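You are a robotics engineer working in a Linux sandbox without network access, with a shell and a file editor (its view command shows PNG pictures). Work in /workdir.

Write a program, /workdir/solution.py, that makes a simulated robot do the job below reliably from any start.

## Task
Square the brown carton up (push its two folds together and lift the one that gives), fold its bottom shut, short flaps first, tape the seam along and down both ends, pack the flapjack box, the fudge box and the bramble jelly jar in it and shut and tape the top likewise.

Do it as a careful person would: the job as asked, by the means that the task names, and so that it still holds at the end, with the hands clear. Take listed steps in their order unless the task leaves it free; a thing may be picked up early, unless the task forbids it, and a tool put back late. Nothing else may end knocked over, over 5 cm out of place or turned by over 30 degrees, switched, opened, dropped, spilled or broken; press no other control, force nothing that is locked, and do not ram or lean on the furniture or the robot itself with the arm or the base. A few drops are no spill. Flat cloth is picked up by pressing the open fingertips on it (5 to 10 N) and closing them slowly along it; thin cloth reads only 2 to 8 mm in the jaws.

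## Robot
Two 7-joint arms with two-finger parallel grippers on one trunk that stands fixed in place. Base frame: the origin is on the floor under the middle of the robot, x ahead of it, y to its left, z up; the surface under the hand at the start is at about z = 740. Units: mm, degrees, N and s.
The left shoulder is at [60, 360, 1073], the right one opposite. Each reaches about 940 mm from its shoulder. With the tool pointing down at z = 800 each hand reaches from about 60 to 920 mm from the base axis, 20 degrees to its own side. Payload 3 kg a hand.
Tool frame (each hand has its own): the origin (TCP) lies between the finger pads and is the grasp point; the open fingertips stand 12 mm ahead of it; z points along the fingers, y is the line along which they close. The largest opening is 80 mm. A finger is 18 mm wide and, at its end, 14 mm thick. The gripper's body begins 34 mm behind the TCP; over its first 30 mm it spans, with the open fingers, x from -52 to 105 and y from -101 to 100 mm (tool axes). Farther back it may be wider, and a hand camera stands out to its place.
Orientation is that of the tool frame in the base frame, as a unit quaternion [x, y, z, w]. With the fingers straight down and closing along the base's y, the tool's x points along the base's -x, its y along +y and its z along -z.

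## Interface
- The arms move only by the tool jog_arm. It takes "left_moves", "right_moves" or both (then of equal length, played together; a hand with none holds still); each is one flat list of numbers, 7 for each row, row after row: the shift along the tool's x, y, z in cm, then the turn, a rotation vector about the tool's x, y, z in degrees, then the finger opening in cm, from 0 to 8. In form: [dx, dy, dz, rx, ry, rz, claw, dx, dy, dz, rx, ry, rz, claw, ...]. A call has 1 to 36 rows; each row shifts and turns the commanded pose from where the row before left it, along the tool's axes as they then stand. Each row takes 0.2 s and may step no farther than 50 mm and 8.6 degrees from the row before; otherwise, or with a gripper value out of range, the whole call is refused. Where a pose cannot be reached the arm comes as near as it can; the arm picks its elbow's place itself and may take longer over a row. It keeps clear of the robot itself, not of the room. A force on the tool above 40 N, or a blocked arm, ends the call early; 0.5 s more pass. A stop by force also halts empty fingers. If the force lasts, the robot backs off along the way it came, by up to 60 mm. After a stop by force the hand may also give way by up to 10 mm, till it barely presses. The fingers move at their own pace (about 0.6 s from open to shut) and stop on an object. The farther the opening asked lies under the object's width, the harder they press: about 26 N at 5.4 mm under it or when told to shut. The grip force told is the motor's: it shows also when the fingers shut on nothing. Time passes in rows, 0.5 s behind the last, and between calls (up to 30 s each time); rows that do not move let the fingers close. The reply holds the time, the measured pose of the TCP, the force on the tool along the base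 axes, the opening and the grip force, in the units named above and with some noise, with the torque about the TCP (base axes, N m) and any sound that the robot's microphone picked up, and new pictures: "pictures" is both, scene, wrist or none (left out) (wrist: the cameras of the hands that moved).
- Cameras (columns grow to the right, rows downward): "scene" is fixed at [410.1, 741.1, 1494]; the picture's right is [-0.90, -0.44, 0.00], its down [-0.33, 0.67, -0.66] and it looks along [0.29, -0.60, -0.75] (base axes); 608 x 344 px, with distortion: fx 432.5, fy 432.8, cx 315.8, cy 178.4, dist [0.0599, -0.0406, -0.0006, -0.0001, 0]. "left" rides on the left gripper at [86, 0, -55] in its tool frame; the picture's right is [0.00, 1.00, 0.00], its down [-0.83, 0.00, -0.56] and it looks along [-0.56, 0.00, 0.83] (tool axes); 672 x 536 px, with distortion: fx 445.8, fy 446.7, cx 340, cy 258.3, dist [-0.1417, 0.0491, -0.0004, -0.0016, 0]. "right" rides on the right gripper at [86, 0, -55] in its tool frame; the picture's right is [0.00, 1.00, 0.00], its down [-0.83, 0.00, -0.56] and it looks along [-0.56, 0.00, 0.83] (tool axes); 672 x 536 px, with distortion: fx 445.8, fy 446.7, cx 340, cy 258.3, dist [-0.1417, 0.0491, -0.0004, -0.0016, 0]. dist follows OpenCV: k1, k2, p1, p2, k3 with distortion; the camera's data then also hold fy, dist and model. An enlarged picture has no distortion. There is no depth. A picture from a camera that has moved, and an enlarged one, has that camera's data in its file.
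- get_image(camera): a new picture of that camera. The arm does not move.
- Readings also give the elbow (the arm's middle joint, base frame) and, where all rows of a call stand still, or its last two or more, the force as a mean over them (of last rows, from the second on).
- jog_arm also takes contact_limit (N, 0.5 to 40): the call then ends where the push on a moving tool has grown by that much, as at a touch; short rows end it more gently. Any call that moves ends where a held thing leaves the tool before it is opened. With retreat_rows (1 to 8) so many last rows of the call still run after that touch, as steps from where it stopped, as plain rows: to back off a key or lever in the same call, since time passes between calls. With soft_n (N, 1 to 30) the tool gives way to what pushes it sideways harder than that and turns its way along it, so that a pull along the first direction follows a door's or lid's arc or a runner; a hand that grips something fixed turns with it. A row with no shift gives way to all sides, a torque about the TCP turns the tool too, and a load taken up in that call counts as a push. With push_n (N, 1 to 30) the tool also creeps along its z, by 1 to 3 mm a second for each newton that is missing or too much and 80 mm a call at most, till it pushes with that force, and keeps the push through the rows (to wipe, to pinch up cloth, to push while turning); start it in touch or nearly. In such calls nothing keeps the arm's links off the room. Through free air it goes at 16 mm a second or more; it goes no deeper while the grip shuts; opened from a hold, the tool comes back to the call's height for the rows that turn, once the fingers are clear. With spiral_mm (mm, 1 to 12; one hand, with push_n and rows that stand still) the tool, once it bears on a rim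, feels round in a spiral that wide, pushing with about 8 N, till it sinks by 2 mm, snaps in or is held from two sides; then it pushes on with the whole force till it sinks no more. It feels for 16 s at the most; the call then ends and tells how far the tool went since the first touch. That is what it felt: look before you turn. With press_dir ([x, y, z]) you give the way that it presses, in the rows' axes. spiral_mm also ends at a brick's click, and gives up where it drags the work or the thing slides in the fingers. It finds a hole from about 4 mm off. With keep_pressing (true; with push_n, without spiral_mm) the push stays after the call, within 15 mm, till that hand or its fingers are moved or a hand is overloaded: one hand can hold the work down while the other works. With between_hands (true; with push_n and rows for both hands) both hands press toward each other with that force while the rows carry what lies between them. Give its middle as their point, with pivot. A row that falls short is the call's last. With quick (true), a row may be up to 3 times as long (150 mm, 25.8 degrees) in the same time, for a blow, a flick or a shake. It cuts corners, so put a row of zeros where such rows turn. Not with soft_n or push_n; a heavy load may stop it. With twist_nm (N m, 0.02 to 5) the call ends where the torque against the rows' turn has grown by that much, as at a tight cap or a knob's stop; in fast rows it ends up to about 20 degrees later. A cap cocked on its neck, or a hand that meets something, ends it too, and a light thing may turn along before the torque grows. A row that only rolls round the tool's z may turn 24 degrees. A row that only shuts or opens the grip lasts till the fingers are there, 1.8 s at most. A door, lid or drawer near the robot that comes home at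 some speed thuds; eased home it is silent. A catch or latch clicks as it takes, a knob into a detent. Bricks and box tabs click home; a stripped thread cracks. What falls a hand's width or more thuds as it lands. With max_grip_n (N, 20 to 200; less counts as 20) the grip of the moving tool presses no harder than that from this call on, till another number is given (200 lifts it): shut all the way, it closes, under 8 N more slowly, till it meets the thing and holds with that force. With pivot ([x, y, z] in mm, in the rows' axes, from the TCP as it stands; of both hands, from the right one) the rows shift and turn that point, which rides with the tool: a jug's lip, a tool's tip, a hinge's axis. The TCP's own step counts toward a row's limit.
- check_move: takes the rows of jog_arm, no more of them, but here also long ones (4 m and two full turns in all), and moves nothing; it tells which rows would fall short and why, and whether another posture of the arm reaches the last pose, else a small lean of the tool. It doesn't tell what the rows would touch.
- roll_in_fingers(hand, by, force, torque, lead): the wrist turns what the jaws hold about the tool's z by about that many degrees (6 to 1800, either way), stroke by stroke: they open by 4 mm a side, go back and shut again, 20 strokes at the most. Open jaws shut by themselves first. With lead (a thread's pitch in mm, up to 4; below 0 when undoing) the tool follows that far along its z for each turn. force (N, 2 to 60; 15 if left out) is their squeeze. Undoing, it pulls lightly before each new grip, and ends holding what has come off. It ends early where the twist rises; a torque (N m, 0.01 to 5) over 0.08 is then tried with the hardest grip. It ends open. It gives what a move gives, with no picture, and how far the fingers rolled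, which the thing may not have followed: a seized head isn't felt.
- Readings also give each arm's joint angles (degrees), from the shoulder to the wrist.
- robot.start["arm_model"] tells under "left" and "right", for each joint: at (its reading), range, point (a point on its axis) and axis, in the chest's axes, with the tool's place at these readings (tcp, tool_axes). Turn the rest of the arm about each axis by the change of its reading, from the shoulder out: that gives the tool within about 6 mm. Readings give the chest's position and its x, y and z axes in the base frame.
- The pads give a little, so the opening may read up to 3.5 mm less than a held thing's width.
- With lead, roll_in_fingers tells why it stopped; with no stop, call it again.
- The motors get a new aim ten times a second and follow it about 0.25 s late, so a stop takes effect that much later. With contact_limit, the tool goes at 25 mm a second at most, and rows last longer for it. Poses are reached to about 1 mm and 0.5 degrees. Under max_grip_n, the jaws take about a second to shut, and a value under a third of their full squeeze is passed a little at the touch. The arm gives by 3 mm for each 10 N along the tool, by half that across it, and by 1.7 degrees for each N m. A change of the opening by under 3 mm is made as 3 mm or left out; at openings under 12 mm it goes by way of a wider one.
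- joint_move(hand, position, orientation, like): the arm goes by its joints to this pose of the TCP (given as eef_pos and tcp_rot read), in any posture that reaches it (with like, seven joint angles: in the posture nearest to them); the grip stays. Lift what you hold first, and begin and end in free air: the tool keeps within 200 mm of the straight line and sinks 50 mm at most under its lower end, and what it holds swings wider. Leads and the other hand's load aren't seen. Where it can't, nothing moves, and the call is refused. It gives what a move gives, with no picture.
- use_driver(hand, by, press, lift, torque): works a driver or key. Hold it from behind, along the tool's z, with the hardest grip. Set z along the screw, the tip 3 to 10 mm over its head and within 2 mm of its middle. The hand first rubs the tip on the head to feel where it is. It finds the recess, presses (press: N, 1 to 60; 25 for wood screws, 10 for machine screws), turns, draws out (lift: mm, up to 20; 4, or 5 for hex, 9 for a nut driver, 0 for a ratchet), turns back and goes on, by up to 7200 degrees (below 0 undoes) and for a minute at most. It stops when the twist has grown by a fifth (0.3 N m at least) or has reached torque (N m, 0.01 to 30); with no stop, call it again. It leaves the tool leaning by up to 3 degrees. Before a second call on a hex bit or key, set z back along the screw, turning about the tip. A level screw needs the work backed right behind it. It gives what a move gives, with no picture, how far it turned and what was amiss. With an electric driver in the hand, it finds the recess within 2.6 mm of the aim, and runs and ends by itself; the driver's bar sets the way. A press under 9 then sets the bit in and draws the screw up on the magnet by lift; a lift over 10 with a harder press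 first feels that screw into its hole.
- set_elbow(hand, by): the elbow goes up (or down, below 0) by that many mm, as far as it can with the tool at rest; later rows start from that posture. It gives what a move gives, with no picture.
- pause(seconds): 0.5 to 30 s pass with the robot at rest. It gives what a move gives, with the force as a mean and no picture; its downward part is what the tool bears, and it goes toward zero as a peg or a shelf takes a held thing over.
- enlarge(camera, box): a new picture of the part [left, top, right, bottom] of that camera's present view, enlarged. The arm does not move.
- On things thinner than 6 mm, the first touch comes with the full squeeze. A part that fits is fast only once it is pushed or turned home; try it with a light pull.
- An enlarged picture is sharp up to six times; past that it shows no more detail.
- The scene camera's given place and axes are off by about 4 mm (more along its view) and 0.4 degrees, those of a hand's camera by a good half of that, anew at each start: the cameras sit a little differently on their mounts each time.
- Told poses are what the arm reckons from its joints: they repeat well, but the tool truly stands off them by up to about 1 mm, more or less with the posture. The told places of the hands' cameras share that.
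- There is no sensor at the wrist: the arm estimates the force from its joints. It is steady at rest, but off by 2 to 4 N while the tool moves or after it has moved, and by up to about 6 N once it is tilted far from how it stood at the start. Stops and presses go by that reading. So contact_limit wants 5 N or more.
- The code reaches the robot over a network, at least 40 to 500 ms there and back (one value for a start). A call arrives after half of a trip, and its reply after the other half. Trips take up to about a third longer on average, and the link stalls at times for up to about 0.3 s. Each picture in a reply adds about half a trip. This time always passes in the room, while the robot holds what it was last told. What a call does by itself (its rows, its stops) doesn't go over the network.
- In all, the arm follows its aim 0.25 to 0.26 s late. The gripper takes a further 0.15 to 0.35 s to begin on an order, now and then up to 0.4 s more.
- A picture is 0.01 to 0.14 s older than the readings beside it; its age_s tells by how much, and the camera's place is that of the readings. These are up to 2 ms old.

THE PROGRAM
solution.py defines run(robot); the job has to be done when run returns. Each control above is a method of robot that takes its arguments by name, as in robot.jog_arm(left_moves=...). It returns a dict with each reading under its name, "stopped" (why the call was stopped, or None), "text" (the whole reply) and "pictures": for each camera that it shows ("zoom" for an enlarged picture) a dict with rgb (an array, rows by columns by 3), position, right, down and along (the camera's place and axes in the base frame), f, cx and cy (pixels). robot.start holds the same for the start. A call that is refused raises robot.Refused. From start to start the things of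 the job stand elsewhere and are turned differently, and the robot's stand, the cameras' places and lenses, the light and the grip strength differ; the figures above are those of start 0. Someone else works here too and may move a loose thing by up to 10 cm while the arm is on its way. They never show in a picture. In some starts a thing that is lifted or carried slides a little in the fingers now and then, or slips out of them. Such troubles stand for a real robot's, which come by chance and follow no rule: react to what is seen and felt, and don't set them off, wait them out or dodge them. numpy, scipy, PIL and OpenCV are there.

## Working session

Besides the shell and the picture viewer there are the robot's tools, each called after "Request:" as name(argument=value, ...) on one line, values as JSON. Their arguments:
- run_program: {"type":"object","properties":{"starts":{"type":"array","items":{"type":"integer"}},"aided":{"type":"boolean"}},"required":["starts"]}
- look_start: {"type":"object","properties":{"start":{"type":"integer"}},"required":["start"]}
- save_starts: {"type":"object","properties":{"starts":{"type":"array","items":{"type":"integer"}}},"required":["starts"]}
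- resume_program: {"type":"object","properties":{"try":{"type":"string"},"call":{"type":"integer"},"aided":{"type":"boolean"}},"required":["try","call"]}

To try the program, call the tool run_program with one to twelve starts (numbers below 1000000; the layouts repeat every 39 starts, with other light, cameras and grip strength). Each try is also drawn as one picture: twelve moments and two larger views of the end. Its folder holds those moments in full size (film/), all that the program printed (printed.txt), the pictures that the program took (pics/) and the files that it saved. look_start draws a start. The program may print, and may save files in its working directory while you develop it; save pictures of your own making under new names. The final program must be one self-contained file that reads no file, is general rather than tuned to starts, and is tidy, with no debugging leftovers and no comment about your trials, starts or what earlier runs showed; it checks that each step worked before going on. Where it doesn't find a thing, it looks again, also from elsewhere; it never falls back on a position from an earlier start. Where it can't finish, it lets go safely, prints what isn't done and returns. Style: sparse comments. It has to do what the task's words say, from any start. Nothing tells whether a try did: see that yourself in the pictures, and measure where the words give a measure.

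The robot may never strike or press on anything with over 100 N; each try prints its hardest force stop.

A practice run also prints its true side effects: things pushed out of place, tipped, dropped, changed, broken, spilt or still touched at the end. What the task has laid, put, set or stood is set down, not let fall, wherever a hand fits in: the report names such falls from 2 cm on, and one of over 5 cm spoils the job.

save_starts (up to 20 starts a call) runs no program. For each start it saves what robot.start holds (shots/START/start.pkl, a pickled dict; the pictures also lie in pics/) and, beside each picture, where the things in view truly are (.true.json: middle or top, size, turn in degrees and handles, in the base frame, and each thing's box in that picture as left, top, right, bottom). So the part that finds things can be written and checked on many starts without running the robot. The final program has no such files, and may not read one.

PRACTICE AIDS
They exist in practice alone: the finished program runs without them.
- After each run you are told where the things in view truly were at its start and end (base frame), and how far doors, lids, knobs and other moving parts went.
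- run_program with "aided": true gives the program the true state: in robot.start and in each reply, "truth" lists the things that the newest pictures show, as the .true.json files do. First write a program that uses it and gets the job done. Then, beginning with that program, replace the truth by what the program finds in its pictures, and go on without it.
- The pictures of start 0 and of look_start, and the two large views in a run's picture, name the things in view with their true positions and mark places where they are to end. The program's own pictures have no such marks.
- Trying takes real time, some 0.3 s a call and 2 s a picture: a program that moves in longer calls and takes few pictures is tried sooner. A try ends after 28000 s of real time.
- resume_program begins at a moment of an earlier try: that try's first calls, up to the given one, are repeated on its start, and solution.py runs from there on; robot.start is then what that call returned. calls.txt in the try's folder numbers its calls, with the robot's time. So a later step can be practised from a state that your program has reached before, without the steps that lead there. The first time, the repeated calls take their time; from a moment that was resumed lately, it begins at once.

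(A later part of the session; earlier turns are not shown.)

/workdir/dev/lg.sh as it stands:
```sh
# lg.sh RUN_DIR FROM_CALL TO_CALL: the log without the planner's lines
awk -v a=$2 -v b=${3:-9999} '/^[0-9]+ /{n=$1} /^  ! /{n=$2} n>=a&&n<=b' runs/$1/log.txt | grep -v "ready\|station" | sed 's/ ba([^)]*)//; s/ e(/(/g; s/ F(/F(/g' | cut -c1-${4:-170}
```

```bash
cd /workdir && cp -r src tmp/src_044; sh dev/lg.sh 044_start30 27 | cut -c1-140 | sed 's/| br.* \(-\?[0-9]*\.0\) 90/| \1/'; tail -3 runs/044_start13/log.txt | cut -c1-400; grep refused runs/044_*/log.txt | cut -c1-420
```

```text
28 106s short l(0,0,3)F(-3,0,5) r(2,-1,5)F(4,-2,7) | 161.0 bbf=-60 fbf=-60 lbf=110 lw=89
30 113s rest l(0,0,0)F(-1,0,-1) r(0,-1,-1)F(2,1,-2) | 161.0 bbf=-60 fbf=-60 lbf=64 lw=89
33 126s pinned l(1,0,2)F(0,1,4) r(0,-1,0)F(2,-1,-1) | 161.0 bbf=-60 fbf=-60 lbf=105 lw=88
35 132s long l(0,-1,2)F(-1,-1,2) r(1,0,4)F(3,2,5) | 161.0 bbf=90 fbf=-60 lbf=105 lw=88
39 144s long l(0,-2,3)F(-1,-3,7) r(1,0,4)F(3,2,5) | 161.0 bbf=90 fbf=90 lbf=90 lw=88
41 150s rest l(1,1,0)F(0,0,-2) r(1,-1,0)F(1,1,0) | 161.0 bbf=47 fbf=44 lbf=88 lw=88
46 161s gun 21.8 27.1 l(1,0,0)F(1,0,-1) r(0,0,0)F(2,-1,-6) | 161.0 bbf=47 fbf=44 lbf=88 lw=88
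    carton off (6,1,0) -1.9
49 168s held l(1,1,5)F(0,0,10) r(0,0,0)F(2,1,-5) | 161.0 bbf=90 fbf=90 ftf=1 lbf=90 lw=88
52 177s press l(1,2,5)F(0,1,0) r(2,-3,2)F(8,-2,2) | 161.0 bbf=90 fbf=90 ftf=1 lbf=90 lw=88
  ! 53 jog_arm  {'heard': 'rip'}
53 179s rise l(1,2,5)F(-1,1,0) r(1,-2,0)F(5,-1,0) | 161.0 bbf=90 fbf=90 ftf=1 lbf=90 lw=88
  ! 54 jog_arm  {'heard': 'rip, rip'}
55 187s over l(1,1,5)F(1,-1,-1) r(0,0,4)F(5,1,9) | 161.0 bbf=90 fbf=90 ftf=1 lbf=90 lw=88
  ! 58 jog_arm  {'heard': 'rip, rip, rip, rip'}
59 204s along l(1,0,5)F(0,0,-3) r(-1,-1,0)F(2,1,1) | 161.0 bbf=90 fbf=90 ftf=1 lbf=90 lw=88
  ! 60 jog_arm  {'heard': 'rip'}
60 206s in l(2,0,5)F(5,-1,-4) r(-4,0,0)F(-6,4,0) | 161.0 bbf=90 fbf=90 ftf=1 lbf=90 lw=88
  ! 61 jog_arm  {'heard': 'rip'}
61 208s down l(2,0,5)F(6,-2,-3) r(-3,0,0)F(-6,3,0) | 162.0 bbf=90 fbf=90 ftf=1 lbf=90 lw=88
  ! 62 jog_arm  {'heard': 'snap'}
62 211s cut l(2,0,5)F(4,-1,-3) r(0,-1,0)F(-3,2,-2) | 162.0 bbf=90 fbf=90 ftf=1 lbf=90 lw=88
  ! 63 jog_arm  {'the left forearm leant on something, up to 17 N': ''}
64 215s taped l(0,1,1)F(1,-2,-13) r(0,-1,0)F(1,0,1) | 162.0 bbf=90 fbf=90 ftf=1 lbf=90 lw=88
70 228s gun back l(0,0,1)F(1,-1,-12) r(0,-1,0)F(4,1,2) | 162.0 bbf=90 fbf=90 ftf=1 lbf=90 lw=88
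    carton off (6,2,0) -2.3
74 239s squeezed l(2,7,1)F(5,11,0) r(-3,-4,-1)F(-5,-12,3) | 161.0 bbf=90 btf=-1 fbf=90 ftf=1 lbf=90 lw=88
75 245s turned l(3,7,0)F(4,10,-1) r(-1,-5,-1)F(-5,-10,-1) | br(-3,91,126) -93.0 92 bbf=90 btf=-1 fbf=90 ftf=1 lbf=90 lw=88
76 247s down l(-1,1,2)F(-1,0,1) r(-1,1,0)F(-1,1,-1) | br(-4,90,119) -108.0 92 bbf=90 btf=-1 fbf=90 ftf=1 lbf=90 lw=88
    carton off (0,2,0) -0.1
81 259s squeezed l(1,7,1)F(2,12,1) r(-1,-5,1)F(-3,-13,2) | br(-3,93,119) -111.0 92 bbf=90 btf=-1 fbf=90 ftf=1 lbf=90 lw=88
82 265s turned l(0,7,1)F(4,9,1) r(-2,-5,-1)F(-1,-10,-2) | br(-7,90,61) -19.0 91 bbf=90 btf=-1 fbf=90 ftf=1 lbf=90 lw=88
83 267s down l(-1,1,2)F(-1,0,0) r(-1,1,1)F(2,1,0) | -19.0 bbf=90 btf=-1 fbf=90 ftf=1 lbf=90 lw=88
    carton off (-1,1,0) 1.0
90 290s spread l(0,1,0)F(-1,0,-2) r(-1,0,0)F(2,-1,-3) | -17.0 bbf=90 btf=-59 fbf=90 ftf=-59 lbf=90 lw=88
    carton off (-1,-1,0) 1.8
  ! 96 jog_arm stopped in row 4 (left hand): the held thing left the tool; the commanded pose is now the measured one {}
103 316s flapjack box 49.9 l(0,0,1)F(-1,1,-6) r(0,0,0)F(1,0,-1) | -17.0 bbf=90 btf=-59 fbf=90 ftf=-59 lbf=90 lw=88
106 323s down l(-1,0,0)F(-1,2,-3) r(0,0,0)F(1,0,-1) | -17.0 bbf=90 btf=-59 fbf=90 ftf=-59 lbf=90 lw=88
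109 328s packed l(-1,0,0)F(1,1,-3) r(0,0,0)F(0,-1,-1) | -17.0 bbf=90 btf=-59 fbf=90 ftf=-59 lbf=90 lw=88
115 343s fudge box 47.8 l(-1,0,-1)F(0,1,-3) r(0,0,0)F(1,0,0) | -17.0 bbf=90 btf=-59 fbf=90 ftf=-59 lbf=90 lw=88
118 351s down l(0,0,-1)F(-1,2,-2) r(0,0,0)F(2,-1,-2) | -17.0 bbf=90 btf=-59 fbf=90 ftf=-59 lbf=90 lw=88
121 355s packed l(0,1,0)F(-1,1,-3) r(0,0,0)F(2,0,-2) | -17.0 bbf=90 btf=-59 fbf=90 ftf=-59 lbf=90 lw=88
127 368s bramble jelly jar 50.2 l(-1,0,0)F(-1,2,-5) r(0,0,0)F(1,0,-1) | -17.0 bbf=90 btf=-59 fbf=90 ftf=-59 lbf=90 lw=88
130 375s down l(0,-1,1)F(-1,0,0) r(0,0,0)F(0,0,-1) | -17.0 bbf=90 btf=-59 fbf=90 ftf=-59 lbf=90 lw=88
133 380s packed l(0,0,0)F(-2,2,-4) r(0,0,0)F(0,0,-1) | -17.0 bbf=90 btf=-59 fbf=90 ftf=-59 lbf=90 lw=88
    carton off (0,0,0) -0.3
137 392s short l(0,0,2)F(-3,1,5) r(2,0,6)F(4,-3,6) | -17.0 bbf=90 btf=-59 fbf=90 ftf=-59 lbf=90 ltf=109 lw=88
139 400s rest l(0,0,0)F(-1,1,-2) r(0,0,2)F(1,0,-1) | -17.0 bbf=90 btf=-59 fbf=90 ftf=-59 lbf=90 ltf=63 lw=88
142 411s pinned l(1,0,2)F(0,2,4) r(0,0,0)F(1,1,-3) | -17.0 bbf=90 btf=-59 fbf=90 ftf=-59 lbf=90 ltf=104 lw=88
144 418s long l(1,0,2)F(0,1,2) r(0,2,3)F(0,1,4) | -17.0 bbf=90 btf=88 fbf=90 ftf=-59 lbf=90 ltf=104 lw=88
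148 429s long l(0,-3,3)F(-2,-2,6) r(0,0,3)F(0,0,3) | -17.0 bbf=90 btf=88 fbf=90 ftf=88 lbf=90 ltf=90 lw=88
150 435s rest l(0,0,0)F(0,0,-2) r(0,0,0)F(1,0,-1) | -17.0 bbf=90 btf=46 fbf=90 ftf=43 lbf=90 ltf=88 lw=88
155 447s gun 21.8 26.5 l(0,-1,0)F(-1,1,-1) r(0,0,-1)F(0,-2,-7) | -17.0 bbf=90 btf=46 fbf=90 ftf=43 lbf=90 ltf=88 lw=88
    carton off (0,0,0) 0.3
158 455s held l(0,0,5)F(0,2,9) r(0,0,0)F(0,0,-6) | -17.0 bbf=90 btf=86 fbf=90 ftf=86 lbf=90 ltf=90 lw=88
  ! 161 jog_arm  {'heard': 'rip'}
161 463s press l(0,0,5)F(-1,0,0) r(2,-2,2)F(8,-1,-1) | -17.0 bbf=90 btf=87 fbf=90 ftf=87 lbf=90 ltf=90 lw=88
  ! 162 jog_arm  {'heard': 'snap, rip'}
162 466s rise l(-1,0,5)F(-1,0,0) r(1,-2,0)F(5,-2,-1) | -17.0 bbf=90 btf=87 fbf=90 ftf=87 lbf=90 ltf=90 lw=88
  ! 163 jog_arm  {'heard': 'rip, rip'}
164 474s over l(-1,0,3)F(0,-1,-6) r(-1,0,2)F(1,1,6) | -17.0 bbf=90 btf=90 fbf=90 ftf=90 lbf=90 ltf=90 lw=88
  ! 167 jog_arm  {'heard': 'rip, rip, rip, rip'}
168 491s along l(0,0,3)F(-2,-1,-3) r(0,-1,0)F(2,-1,-1) | -17.0 bbf=90 btf=90 fbf=90 ftf=90 lbf=90 ltf=90 lw=88
  ! 169 jog_arm  {'heard': 'rip'}
169 492s in l(1,0,3)F(0,-1,-5) r(-3,0,0)F(-6,1,0) | -17.0 bbf=90 btf=90 fbf=90 ftf=90 lbf=90 ltf=90 lw=88
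  ! 170 jog_arm  {'heard': 'rip, snap, rip'}
170 494s down l(1,0,3)F(1,-2,-5) r(-3,0,0)F(-4,0,1) | -17.0 bbf=90 btf=90 fbf=90 ftf=90 lbf=90 ltf=90 lw=88
  ! 171 jog_arm  {'heard': 'snap'}
171 498s cut l(1,0,3)F(-1,-1,-4) r(0,-1,0)F(-2,0,-1) | -17.0 bbf=90 btf=90 fbf=90 ftf=90 lbf=90 ltf=90 lw=88
173 502s taped l(-1,0,1)F(0,-1,-9) r(0,-1,0)F(1,-1,-3) | -17.0 bbf=90 btf=90 fbf=90 ftf=90 lbf=90 ltf=90 lw=88
179 516s gun back l(-1,0,1)F(-1,-2,-10) r(0,0,0)F(3,0,2) | -17.0 bbf=90 btf=90 fbf=90 ftf=90 lbf=90 ltf=90 lw=88
end call 179 real 921 s
    ready 0 [0.0] None
  File "solution.py", line 686, in close   File "solution.py", line 621, in tape   File "solution.py", line 331, in ready <run_path>.Trouble: the arms have no posture for their next move
end call 155 real 777 s
runs/044_start1/log.txt:    refused it found no way there; nothing moved
runs/044_start1/log.txt:    refused it found no way there; nothing moved
runs/044_start13/log.txt:    refused it found no way there; nothing moved
runs/044_start13/log.txt:    refused it found no way there; nothing moved
```

View /workdir/runs/044_start30/film.png

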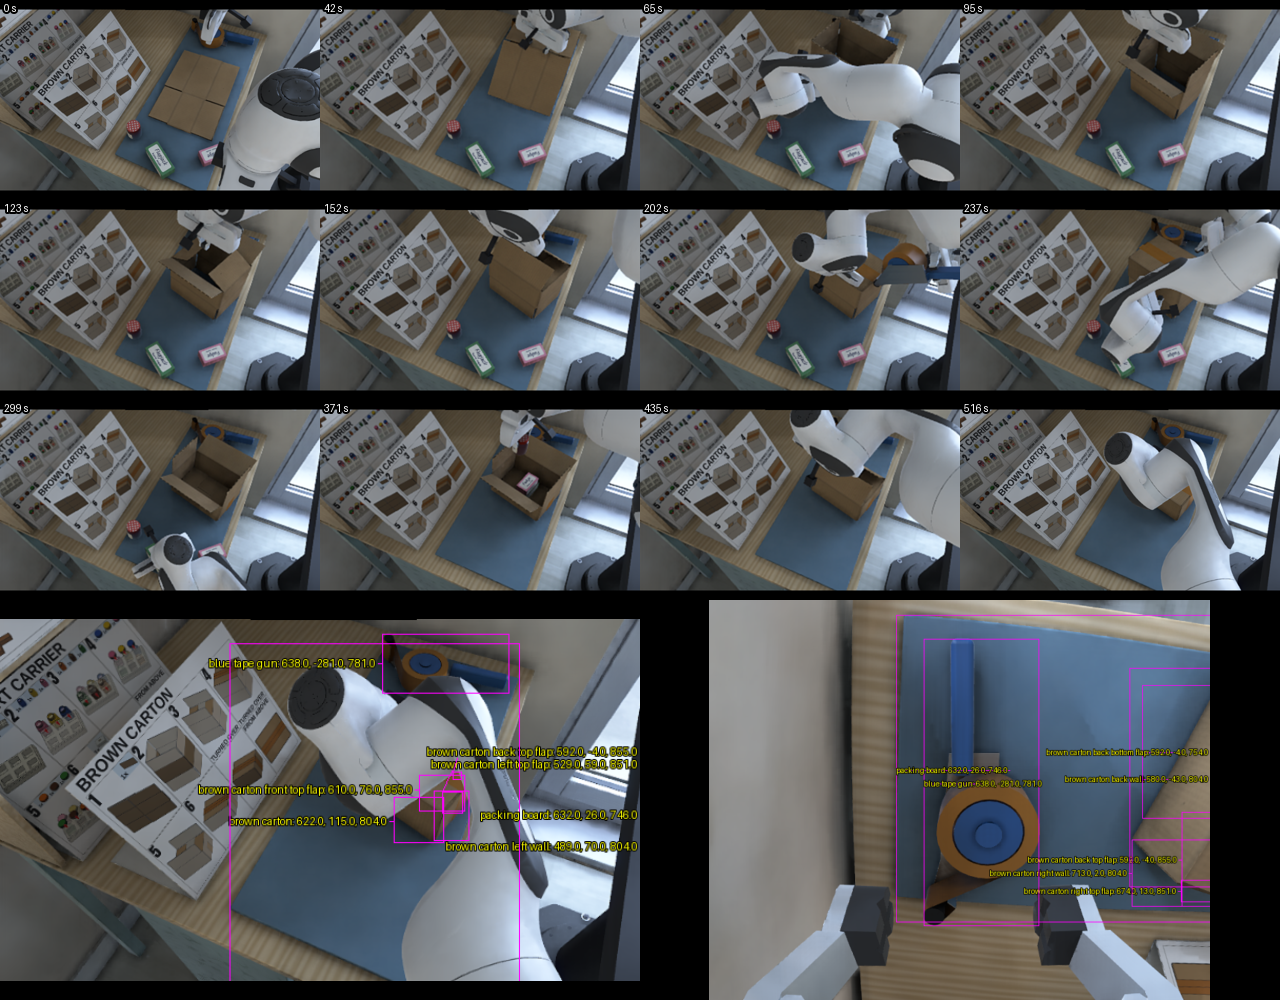

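```bash
cd /workdir && ls && wc -l src/*.py dev/*.py
```

```text
__pycache__
dev
pics
runs
shots
solution.py
src
start0
tmp
  119 src/10_geom.py
  102 src/20_arm.py
  141 src/30_bot.py
  374 src/50_job.py
   46 dev/cam.py
   37 dev/dry.py
    2 dev/e.py
   21 dev/e1.py
    2 dev/e_full.py
   81 dev/hook.py
   36 dev/kin.py
   42 dev/lib0.py
  109 dev/lib1.py
   16 dev/montage.py
   90 dev/plan.py
   25 dev/sv.py
 1243 total
```

```bash
cd /workdir && cat src/10_geom.py src/20_arm.py
```

```text
"""Square a carton up, shut and tape its bottom, pack three goods, shut and tape its top."""
import collections
import itertools

import cv2
import numpy as np
from scipy.optimize import least_squares
from scipy.spatial.transform import Rotation

X, Y, Z = np.eye(3)
HANDS = ('left', 'right')
SIDE = {'left': 1, 'right': -1}
OTHER = {'left': 'right', 'right': 'left'}
inv = np.linalg.inv


class Trouble(Exception):
    pass


class Dropped(Trouble):
    pass


# Geometry. A pose is a 4 x 4 matrix; lengths are in mm, angles in degrees.

def vec(*a):
    return np.array(a, float)


def sin(a):
    return np.sin(np.radians(a))


def cos(a):
    return np.cos(np.radians(a))


def unit(v):
    return np.asarray(v, float) / np.linalg.norm(v)


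def wrap(a, period=360):
    return (a + period / 2) % period - period / 2


def pose(p=(0, 0, 0), R=np.eye(3)):
    T = np.eye(4)
    T[:3, :3], T[:3, 3] = R, p
    return T


def shift(*p):
    return pose(np.hstack(p))


def turn(axis, angle):
    return pose(R=Rotation.from_rotvec(unit(axis) * np.radians(angle)).as_matrix())


def facing(z, x):
    z = unit(z)
    x = unit(x - z * (z @ x))
    return pose(R=np.column_stack([x, np.cross(z, x), z]))


def planar(x, y, yaw, z=0):
    return shift(x, y, z) @ turn(Z, yaw)


def yaw_of(T):
    return np.degrees(np.arctan2(T[1, 0], T[0, 0]))


def apply(T, P):
    return np.asarray(P, float) @ T[:3, :3].T + T[:3, 3]


def rotvec(A, B):
    return Rotation.from_matrix(A[:3, :3].T @ B[:3, :3]).as_rotvec()


def blend(A, B, t):
    return pose(A[:3, 3] + t * (B[:3, 3] - A[:3, 3]),
                A[:3, :3] @ Rotation.from_rotvec(t * rotvec(A, B)).as_matrix())


def raised(T, z):
    T = T.copy()
    T[2, 3] = z
    return T


def corners(lo, hi):
    return np.array(list(itertools.product(*zip(lo, hi))), float)


def dense(paths, step, swing):
    """Cuts paths of equal length into steps together; also gives each step's leg."""
    out, legs = {h: [p[0]] for h, p in paths.items()}, [0]
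    for k in range(1, len(next(iter(paths.values())))):
        n = max(max(np.linalg.norm(p[k][:3, 3] - p[k - 1][:3, 3]) / step,
                    np.degrees(np.linalg.norm(rotvec(p[k - 1], p[k]))) / swing) for p in paths.values())
        n = max(1, int(np.ceil(n)))
        legs += [k] * n
        for h, p in paths.items():
            out[h] += [blend(p[k - 1], p[k], i / n) for i in range(1, n + 1)]
    return out, legs


class Box:
    def __init__(self, T, lo, hi):
        self.back, self.lo, self.hi = inv(T), vec(*lo), vec(*hi)

    def distance(self, P):
        P = apply(self.back, P)
        d = np.maximum(self.lo - P, P - self.hi)
        return np.linalg.norm(np.maximum(d, 0), axis=-1) + np.minimum(d.max(-1), 0)


# The arms: kinematics, and the choice of a posture that keeps the links off the room.

LINKS = [(0, 0, 0), (0, 0, -90), (0, 316, 90), (82.5, 0, 90), (-82.5, 384, -90), (0, 0, 90), (88, 0, 90)]
SIGNS = {'left': vec(-1, 1, -1, -1, -1, -1, -1), 'right': vec(1, 1, 1, -1, 1, -1, 1)}
ZERO = vec(0, 0, 0, 0, 0, 180, 0)
LOWEST, HIGHEST = vec(-164, -99, -164, 6, -164, -33, -209), vec(164, 99, 164, 174, 164, 179, 119)
FLANGE = 207
# Balls round the links: link, centre, radius.
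BALLS = np.array([
    (1, 0, -120, 0, 62), (1, 0, -170, 0, 62), (2, 0, 0, -100, 62), (2, 0, 0, -55, 57), (2, 82, 60, 0, 56),
    (2, 82, 20, 0, 56), (3, 0, 0, 20, 56), (3, 0, 0, 60, 56), (3, -82, 95, 0, 58), (3, -82, 55, 0, 56),
    (4, 0, 0, -220, 56), (4, 0, 50, -180, 46), (4, 0, 80, -130, 36), (4, 0, 85, -70, 40), (4, 0, 82, 0, 52),
    (4, 0, 30, 0, 52), (5, 0, 0, 9, 52), (5, 88, 35, 0, 48), (5, 88, -15, 0, 48), (5, 45, 0, 0, 50)], float)
# Balls in the tool frame.
HAND_BALLS = [(0, 0, -130, 48), (0, 0, -165, 46), (0, -62, -128, 26), (0, 90, -115, 15), (88, 0, -64, 20), (-41, 0, -62, 18)]
HAND_BALLS += [(0, y, z, 21) for y in range(-80, 81, 40) for z in (-54, -88)]
FINGER_BALLS = [(0, y, -3, 15) for y in (-45, 0, 45)]
SEEDS = np.array([(a, b, c, 100, e, 70, -45) for a in (-70, -35, 0, 35, 70, 100) for b in (-25, 25, 60)
                  for c in range(-90, 91, 30) for e in (0, 80, -80)], float)


class Arm:
    def __init__(self, hand, shoulder):
        self.sign, self.shoulder = SIGNS[hand], shoulder
        self.carry([])

    def carry(self, load):
        self.loaded = bool(load)
        self.shape = np.vstack([BALLS] + [(6, -x, -y, z + FLANGE, r) for x, y, z, r in HAND_BALLS + load + FINGER_BALLS])

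    def frames(self, Q):
        Q = np.radians(np.atleast_2d(Q) * self.sign + ZERO)
        T, out = shift(self.shoulder), np.zeros((len(Q), 7, 4, 4))
        for j, (a, d, twist) in enumerate(LINKS):
            M = np.tile(np.eye(4), (len(Q), 1, 1))
            M[:, 0, 0] = M[:, 1, 1] = np.cos(Q[:, j])
            M[:, 1, 0] = np.sin(Q[:, j])
            M[:, 0, 1] = -M[:, 1, 0]
            T = out[:, j] = T @ (turn(X, twist) @ shift(a, 0, d)) @ M
        return out

    def tool(self, q):
        return self.frames(q)[0, 6] @ shift(0, 0, FLANGE) @ turn(Z, 180)

    def solve(self, Q, goal, rounds=3):
        """Least joint motion from each posture to the goal, as the robot does it in a jog."""
        Q = np.array(np.atleast_2d(Q), float)
        for k in range(rounds + 1):
            T = self.frames(Q)
            tcp = T[:, 6, :3, 3] + FLANGE * T[:, 6, :3, 2]
            R = T[:, 6, :3, :3] * [-1, -1, 1]
            e = np.c_[(goal[:3, 3] - tcp) / 1000, Rotation.from_matrix(goal[:3, :3] @ R.transpose(0, 2, 1)).as_rotvec()]
            if k == rounds:
                return Q, 1000 * np.linalg.norm(e[:, :3], axis=1) + np.degrees(np.linalg.norm(e[:, 3:], axis=1))
            axes = T[:, :, :3, 2] * self.sign[:, None]
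            Jt = np.concatenate([np.cross(axes, tcp[:, None] - T[:, :, :3, 3]) / 1000, axes], 2)
            d = (Jt @ np.linalg.solve(Jt.transpose(0, 2, 1) @ Jt + 2e-5 * np.eye(6), e[..., None]))[..., 0]
            Q += np.degrees(d * np.minimum(1, .35 / (np.abs(d).max(1, keepdims=True) + 1e-9)))

    def balls(self, Q):
        T = self.frames(Q)[:, self.shape[:, 0].astype(int)]
        P = np.einsum('nkij,kj->nki', T[:, :, :3, :3], self.shape[:, 1:4]) + T[:, :, :3, 3]
        return np.dstack([P, np.broadcast_to(self.shape[:, 4], P.shape[:2])])

    def postures(self, goal):
        Q, miss = self.solve(SEEDS, goal, 22)
        middle = (LOWEST + HIGHEST) / 2
        Q = wrap(Q - middle) + middle
        Q = Q[(miss < .5) & (slack(Q) > 2)]
        return Q[np.unique(np.round(Q / 12), axis=0, return_index=True)[1]]

    def clearance(self, Q, boxes, count=None):
        P = self.balls(Q)[:, :count]
        return (np.min([b.distance(P[..., :3]) for b in boxes], 0) - P[..., 3]).min(1)

    def follow(self, Q, path, boxes, count=len(BALLS)):
        """How well the path goes from each posture (1 is at ease, under 0 fails), and the joints at its corners."""
        worst, track = np.ones(len(Q)), [Q]
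        poses, legs = dense({0: path}, 60, 12)
        for T, leg in zip(poses[0], legs):
            after, miss = self.solve(Q, T)
            worst = np.min([worst, self.clearance(after, boxes, count) / 30, slack(after) / 20, (after[:, 3] - 22) / 15,
                            (45 - np.abs(after - Q).max(1)) / 15, np.where(miss > 1, -miss, 1)], 0)
            Q = after
            track[leg:] = [Q]
        return worst, np.stack(track, 1)

    def ease(self, path, boxes):
        Q = self.postures(path[0])
        return self.follow(Q, path, boxes)[0].max() if len(Q) else -1


def gap_between(A, B):
    """Least distance of two arms' balls, the fingers left out, moment by moment."""
    A, B = A[..., :-len(FINGER_BALLS), None, :], B[..., None, :-len(FINGER_BALLS), :]
    return (np.linalg.norm(A[..., :3] - B[..., :3], axis=-1) - A[..., 3] - B[..., 3]).min((-1, -2))


def slack(Q):
    return np.minimum(Q - LOWEST, HIGHEST - Q).min(-1)
```

```bash
cd /workdir && cat src/30_bot.py
```

```text
# How an arm gets to a path: by a jog, or by a swing to a posture; with its balls while coming and along the path.
Way = collections.namedtuple('Way', 'score cost swing coming along')


class Bot:
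    """The robot's controls in terms of poses in the base frame."""

    def __init__(self, robot):
        self.robot, self.now = robot, robot.start
        self.arm = {h: Arm(h, vec(60, 360 * SIDE[h], 1073)) for h in HANDS}
        self.aim = {h: self.measured(h) for h in HANDS}
        self.opening = {h: self.width(h) for h in HANDS}
        self.bias = {h: np.zeros(3) for h in HANDS}

    def call(self, name, **args):
        reply = getattr(self.robot, name)(**args)
        if 'left_eef_pos' in reply:
            self.now = reply
        return reply

    def measured(self, h):
        return pose(self.now[h + '_eef_pos'], Rotation.from_quat(self.now[h + '_tcp_rot']).as_matrix())

    def width(self, h):
        return self.now[h + '_gripper_width']

    def joints(self, h):
        return vec(*self.now[h + '_joint angles'])

    def force(self, h):
        return vec(*self.now[h + '_contact_force']) - self.bias[h]

    def wait(self, seconds):
        self.call('pause', seconds=float(seconds))

    def tare(self):
        self.bias = {h: vec(*self.now[h + '_contact_force']) for h in HANDS}

    def move(self, paths, grip=None, step=45, swing=8, **options):
        """Plays the paths together. False if a touch that was asked for ended it early."""
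        self.opening.update(grip or {})
        count = max(len(p) for p in paths.values())
        paths = {h: [self.aim[h]] + list(p) + [p[-1]] * (count - len(p)) for h, p in paths.items()}
        poses, legs = dense(paths, step, swing)
        for first in range(0, len(legs) - 1, 36):
            last = min(first + 36, len(legs) - 1)
            rows = {h + '_moves': [float(v) for A, B in zip(p[first:last], p[first + 1:last + 1])
                                   for v in (*apply(inv(A), B[:3, 3]) / 10, *np.degrees(rotvec(A, B)),
                                             min(8, self.opening[h] / 10))] for h, p in poses.items()}
            reply = self.call('jog_arm', **rows, **options)
            short = any('out of reach' in key for key in reply)
            for h, p in poses.items():
                self.aim[h] = self.measured(h) if reply['stopped'] or short else p[last]
            if short:
                raise Trouble('a hand did not reach its place')
            if 'as much as was asked' in (reply['stopped'] or ''):
                return False
            self.check(reply)
        return True

    def go(self, h, *path, grip=None, **options):
        return self.move({h: path}, None if grip is None else {h: grip}, **options)

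    def ways(self, h, path, boxes):
        arm, here, found = self.arm[h], self.joints(h), []

        def way(score, cost, swing, track):
            return Way(score, cost, swing, arm.balls(np.linspace(here, track[0], 10)), arm.balls(track))

        if path is None:
            return [way(1, 0, None, [here])]
        first, track = arm.follow(here[None], [self.aim[h], path[0]], boxes, None)
        if first[0] > 0:
            score, track = arm.follow(track[:, -1], path, boxes)
            found.append(way(min(score[0], 2 * first[0]), 0, None, track[0]))
        Q = arm.postures(path[0])
        if len(Q):
            score, track = arm.follow(Q, path, boxes)
            for t in np.linspace(.08, 1, 13):
                score = np.minimum(score, arm.clearance(here + t * (Q - here), boxes) / 20)
            cost = .1 + np.linalg.norm(Q - here, axis=1) / 1400
            found += [way(score[i], cost[i], Q[i], track[i]) for i in np.argsort(2 * cost - score)[:20:2]]
        return [w for w in found if w.score > 0]

    def choose(self, plan, boxes, apart=None):
        """The score of a plan (a path for one hand or both), and the hands' ways to it in the order in which they go."""
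        best = -np.inf, 0, None
        for a, b in itertools.product(*[self.ways(h, plan.get(h), boxes) for h in HANDS]):
            if min(a.score, b.score) - a.cost - b.cost > best[0]:
                n = apart or (min(len(a.along), len(b.along)) if len(plan) == 2 else None)
                coming = [min(gap_between(p.coming[1:], q.coming[0]).min(), gap_between(p.coming[-1], q.coming[1:]).min())
                          for p, q in ((a, b), (b, a))]
                score = min(a.score, b.score, gap_between(a.along[:n], b.along[:n]).min() / 35, max(coming) / 25)
                if score > 0 and score - a.cost - b.cost > best[0]:
                    best = score - a.cost - b.cost, score, list(zip(HANDS, (a, b)))[::1 if coming[0] >= coming[1] else -1]
        return best[1:]

    def ready(self, plans, boxes, grip=None, apart=None):
        """Takes the first plan that goes easily, else the best, and brings the hands to its start. Gives its number."""
        tried = []
        for plan in plans:
            tried.append(self.choose(plan, boxes, apart))
            if tried[-1][0] > .55:
                break
        k = int(np.argmax([score for score, _ in tried]))
        (score, order), plan = tried[k], plans[k]
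        self.note('ready', k, [round(float(t[0]), 2) for t in tried], order and [(h[0], w.swing if w.swing is None else w.swing.round()) for h, w in order if h in plan])
        if score <= 0:
            raise Trouble('the arms have no posture for their next move')
        for h, way in order:
            if h in plan:
                self.opening[h] = (grip or self.opening).get(h, self.opening[h])
                if way.swing is None:
                    self.go(h, plan[h][0])
                else:
                    self.swing_to(h, plan[h][0], way.swing)
        return k

    def swing_to(self, h, T, joints, splits=2):
        """A swing that the robot refuses is made in halves."""
        try:
            reply = self.call('joint_move', hand=h, position=T[:3, 3].tolist(), like=joints.tolist(),
                              orientation=Rotation.from_matrix(T[:3, :3]).as_quat().tolist())
        except self.robot.Refused as refusal:
            self.note('refused', str(refusal)[:300])
            if not splits:
                raise Trouble('the %s arm found no way to its next move' % h) from None
            halfway = (self.joints(h) + joints) / 2
            self.swing_to(h, self.arm[h].tool(halfway), halfway, splits - 1)
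            return self.swing_to(h, T, joints, splits - 1)
        self.aim[h] = self.measured(h) if reply['stopped'] else T
        self.check(reply)

    def check(self, reply):
        if reply['stopped']:
            raise (Dropped if 'left the tool' in reply['stopped'] else Trouble)('a move was ' + reply['stopped'].split(';')[0])

    def note(self, *a):
        pass
```

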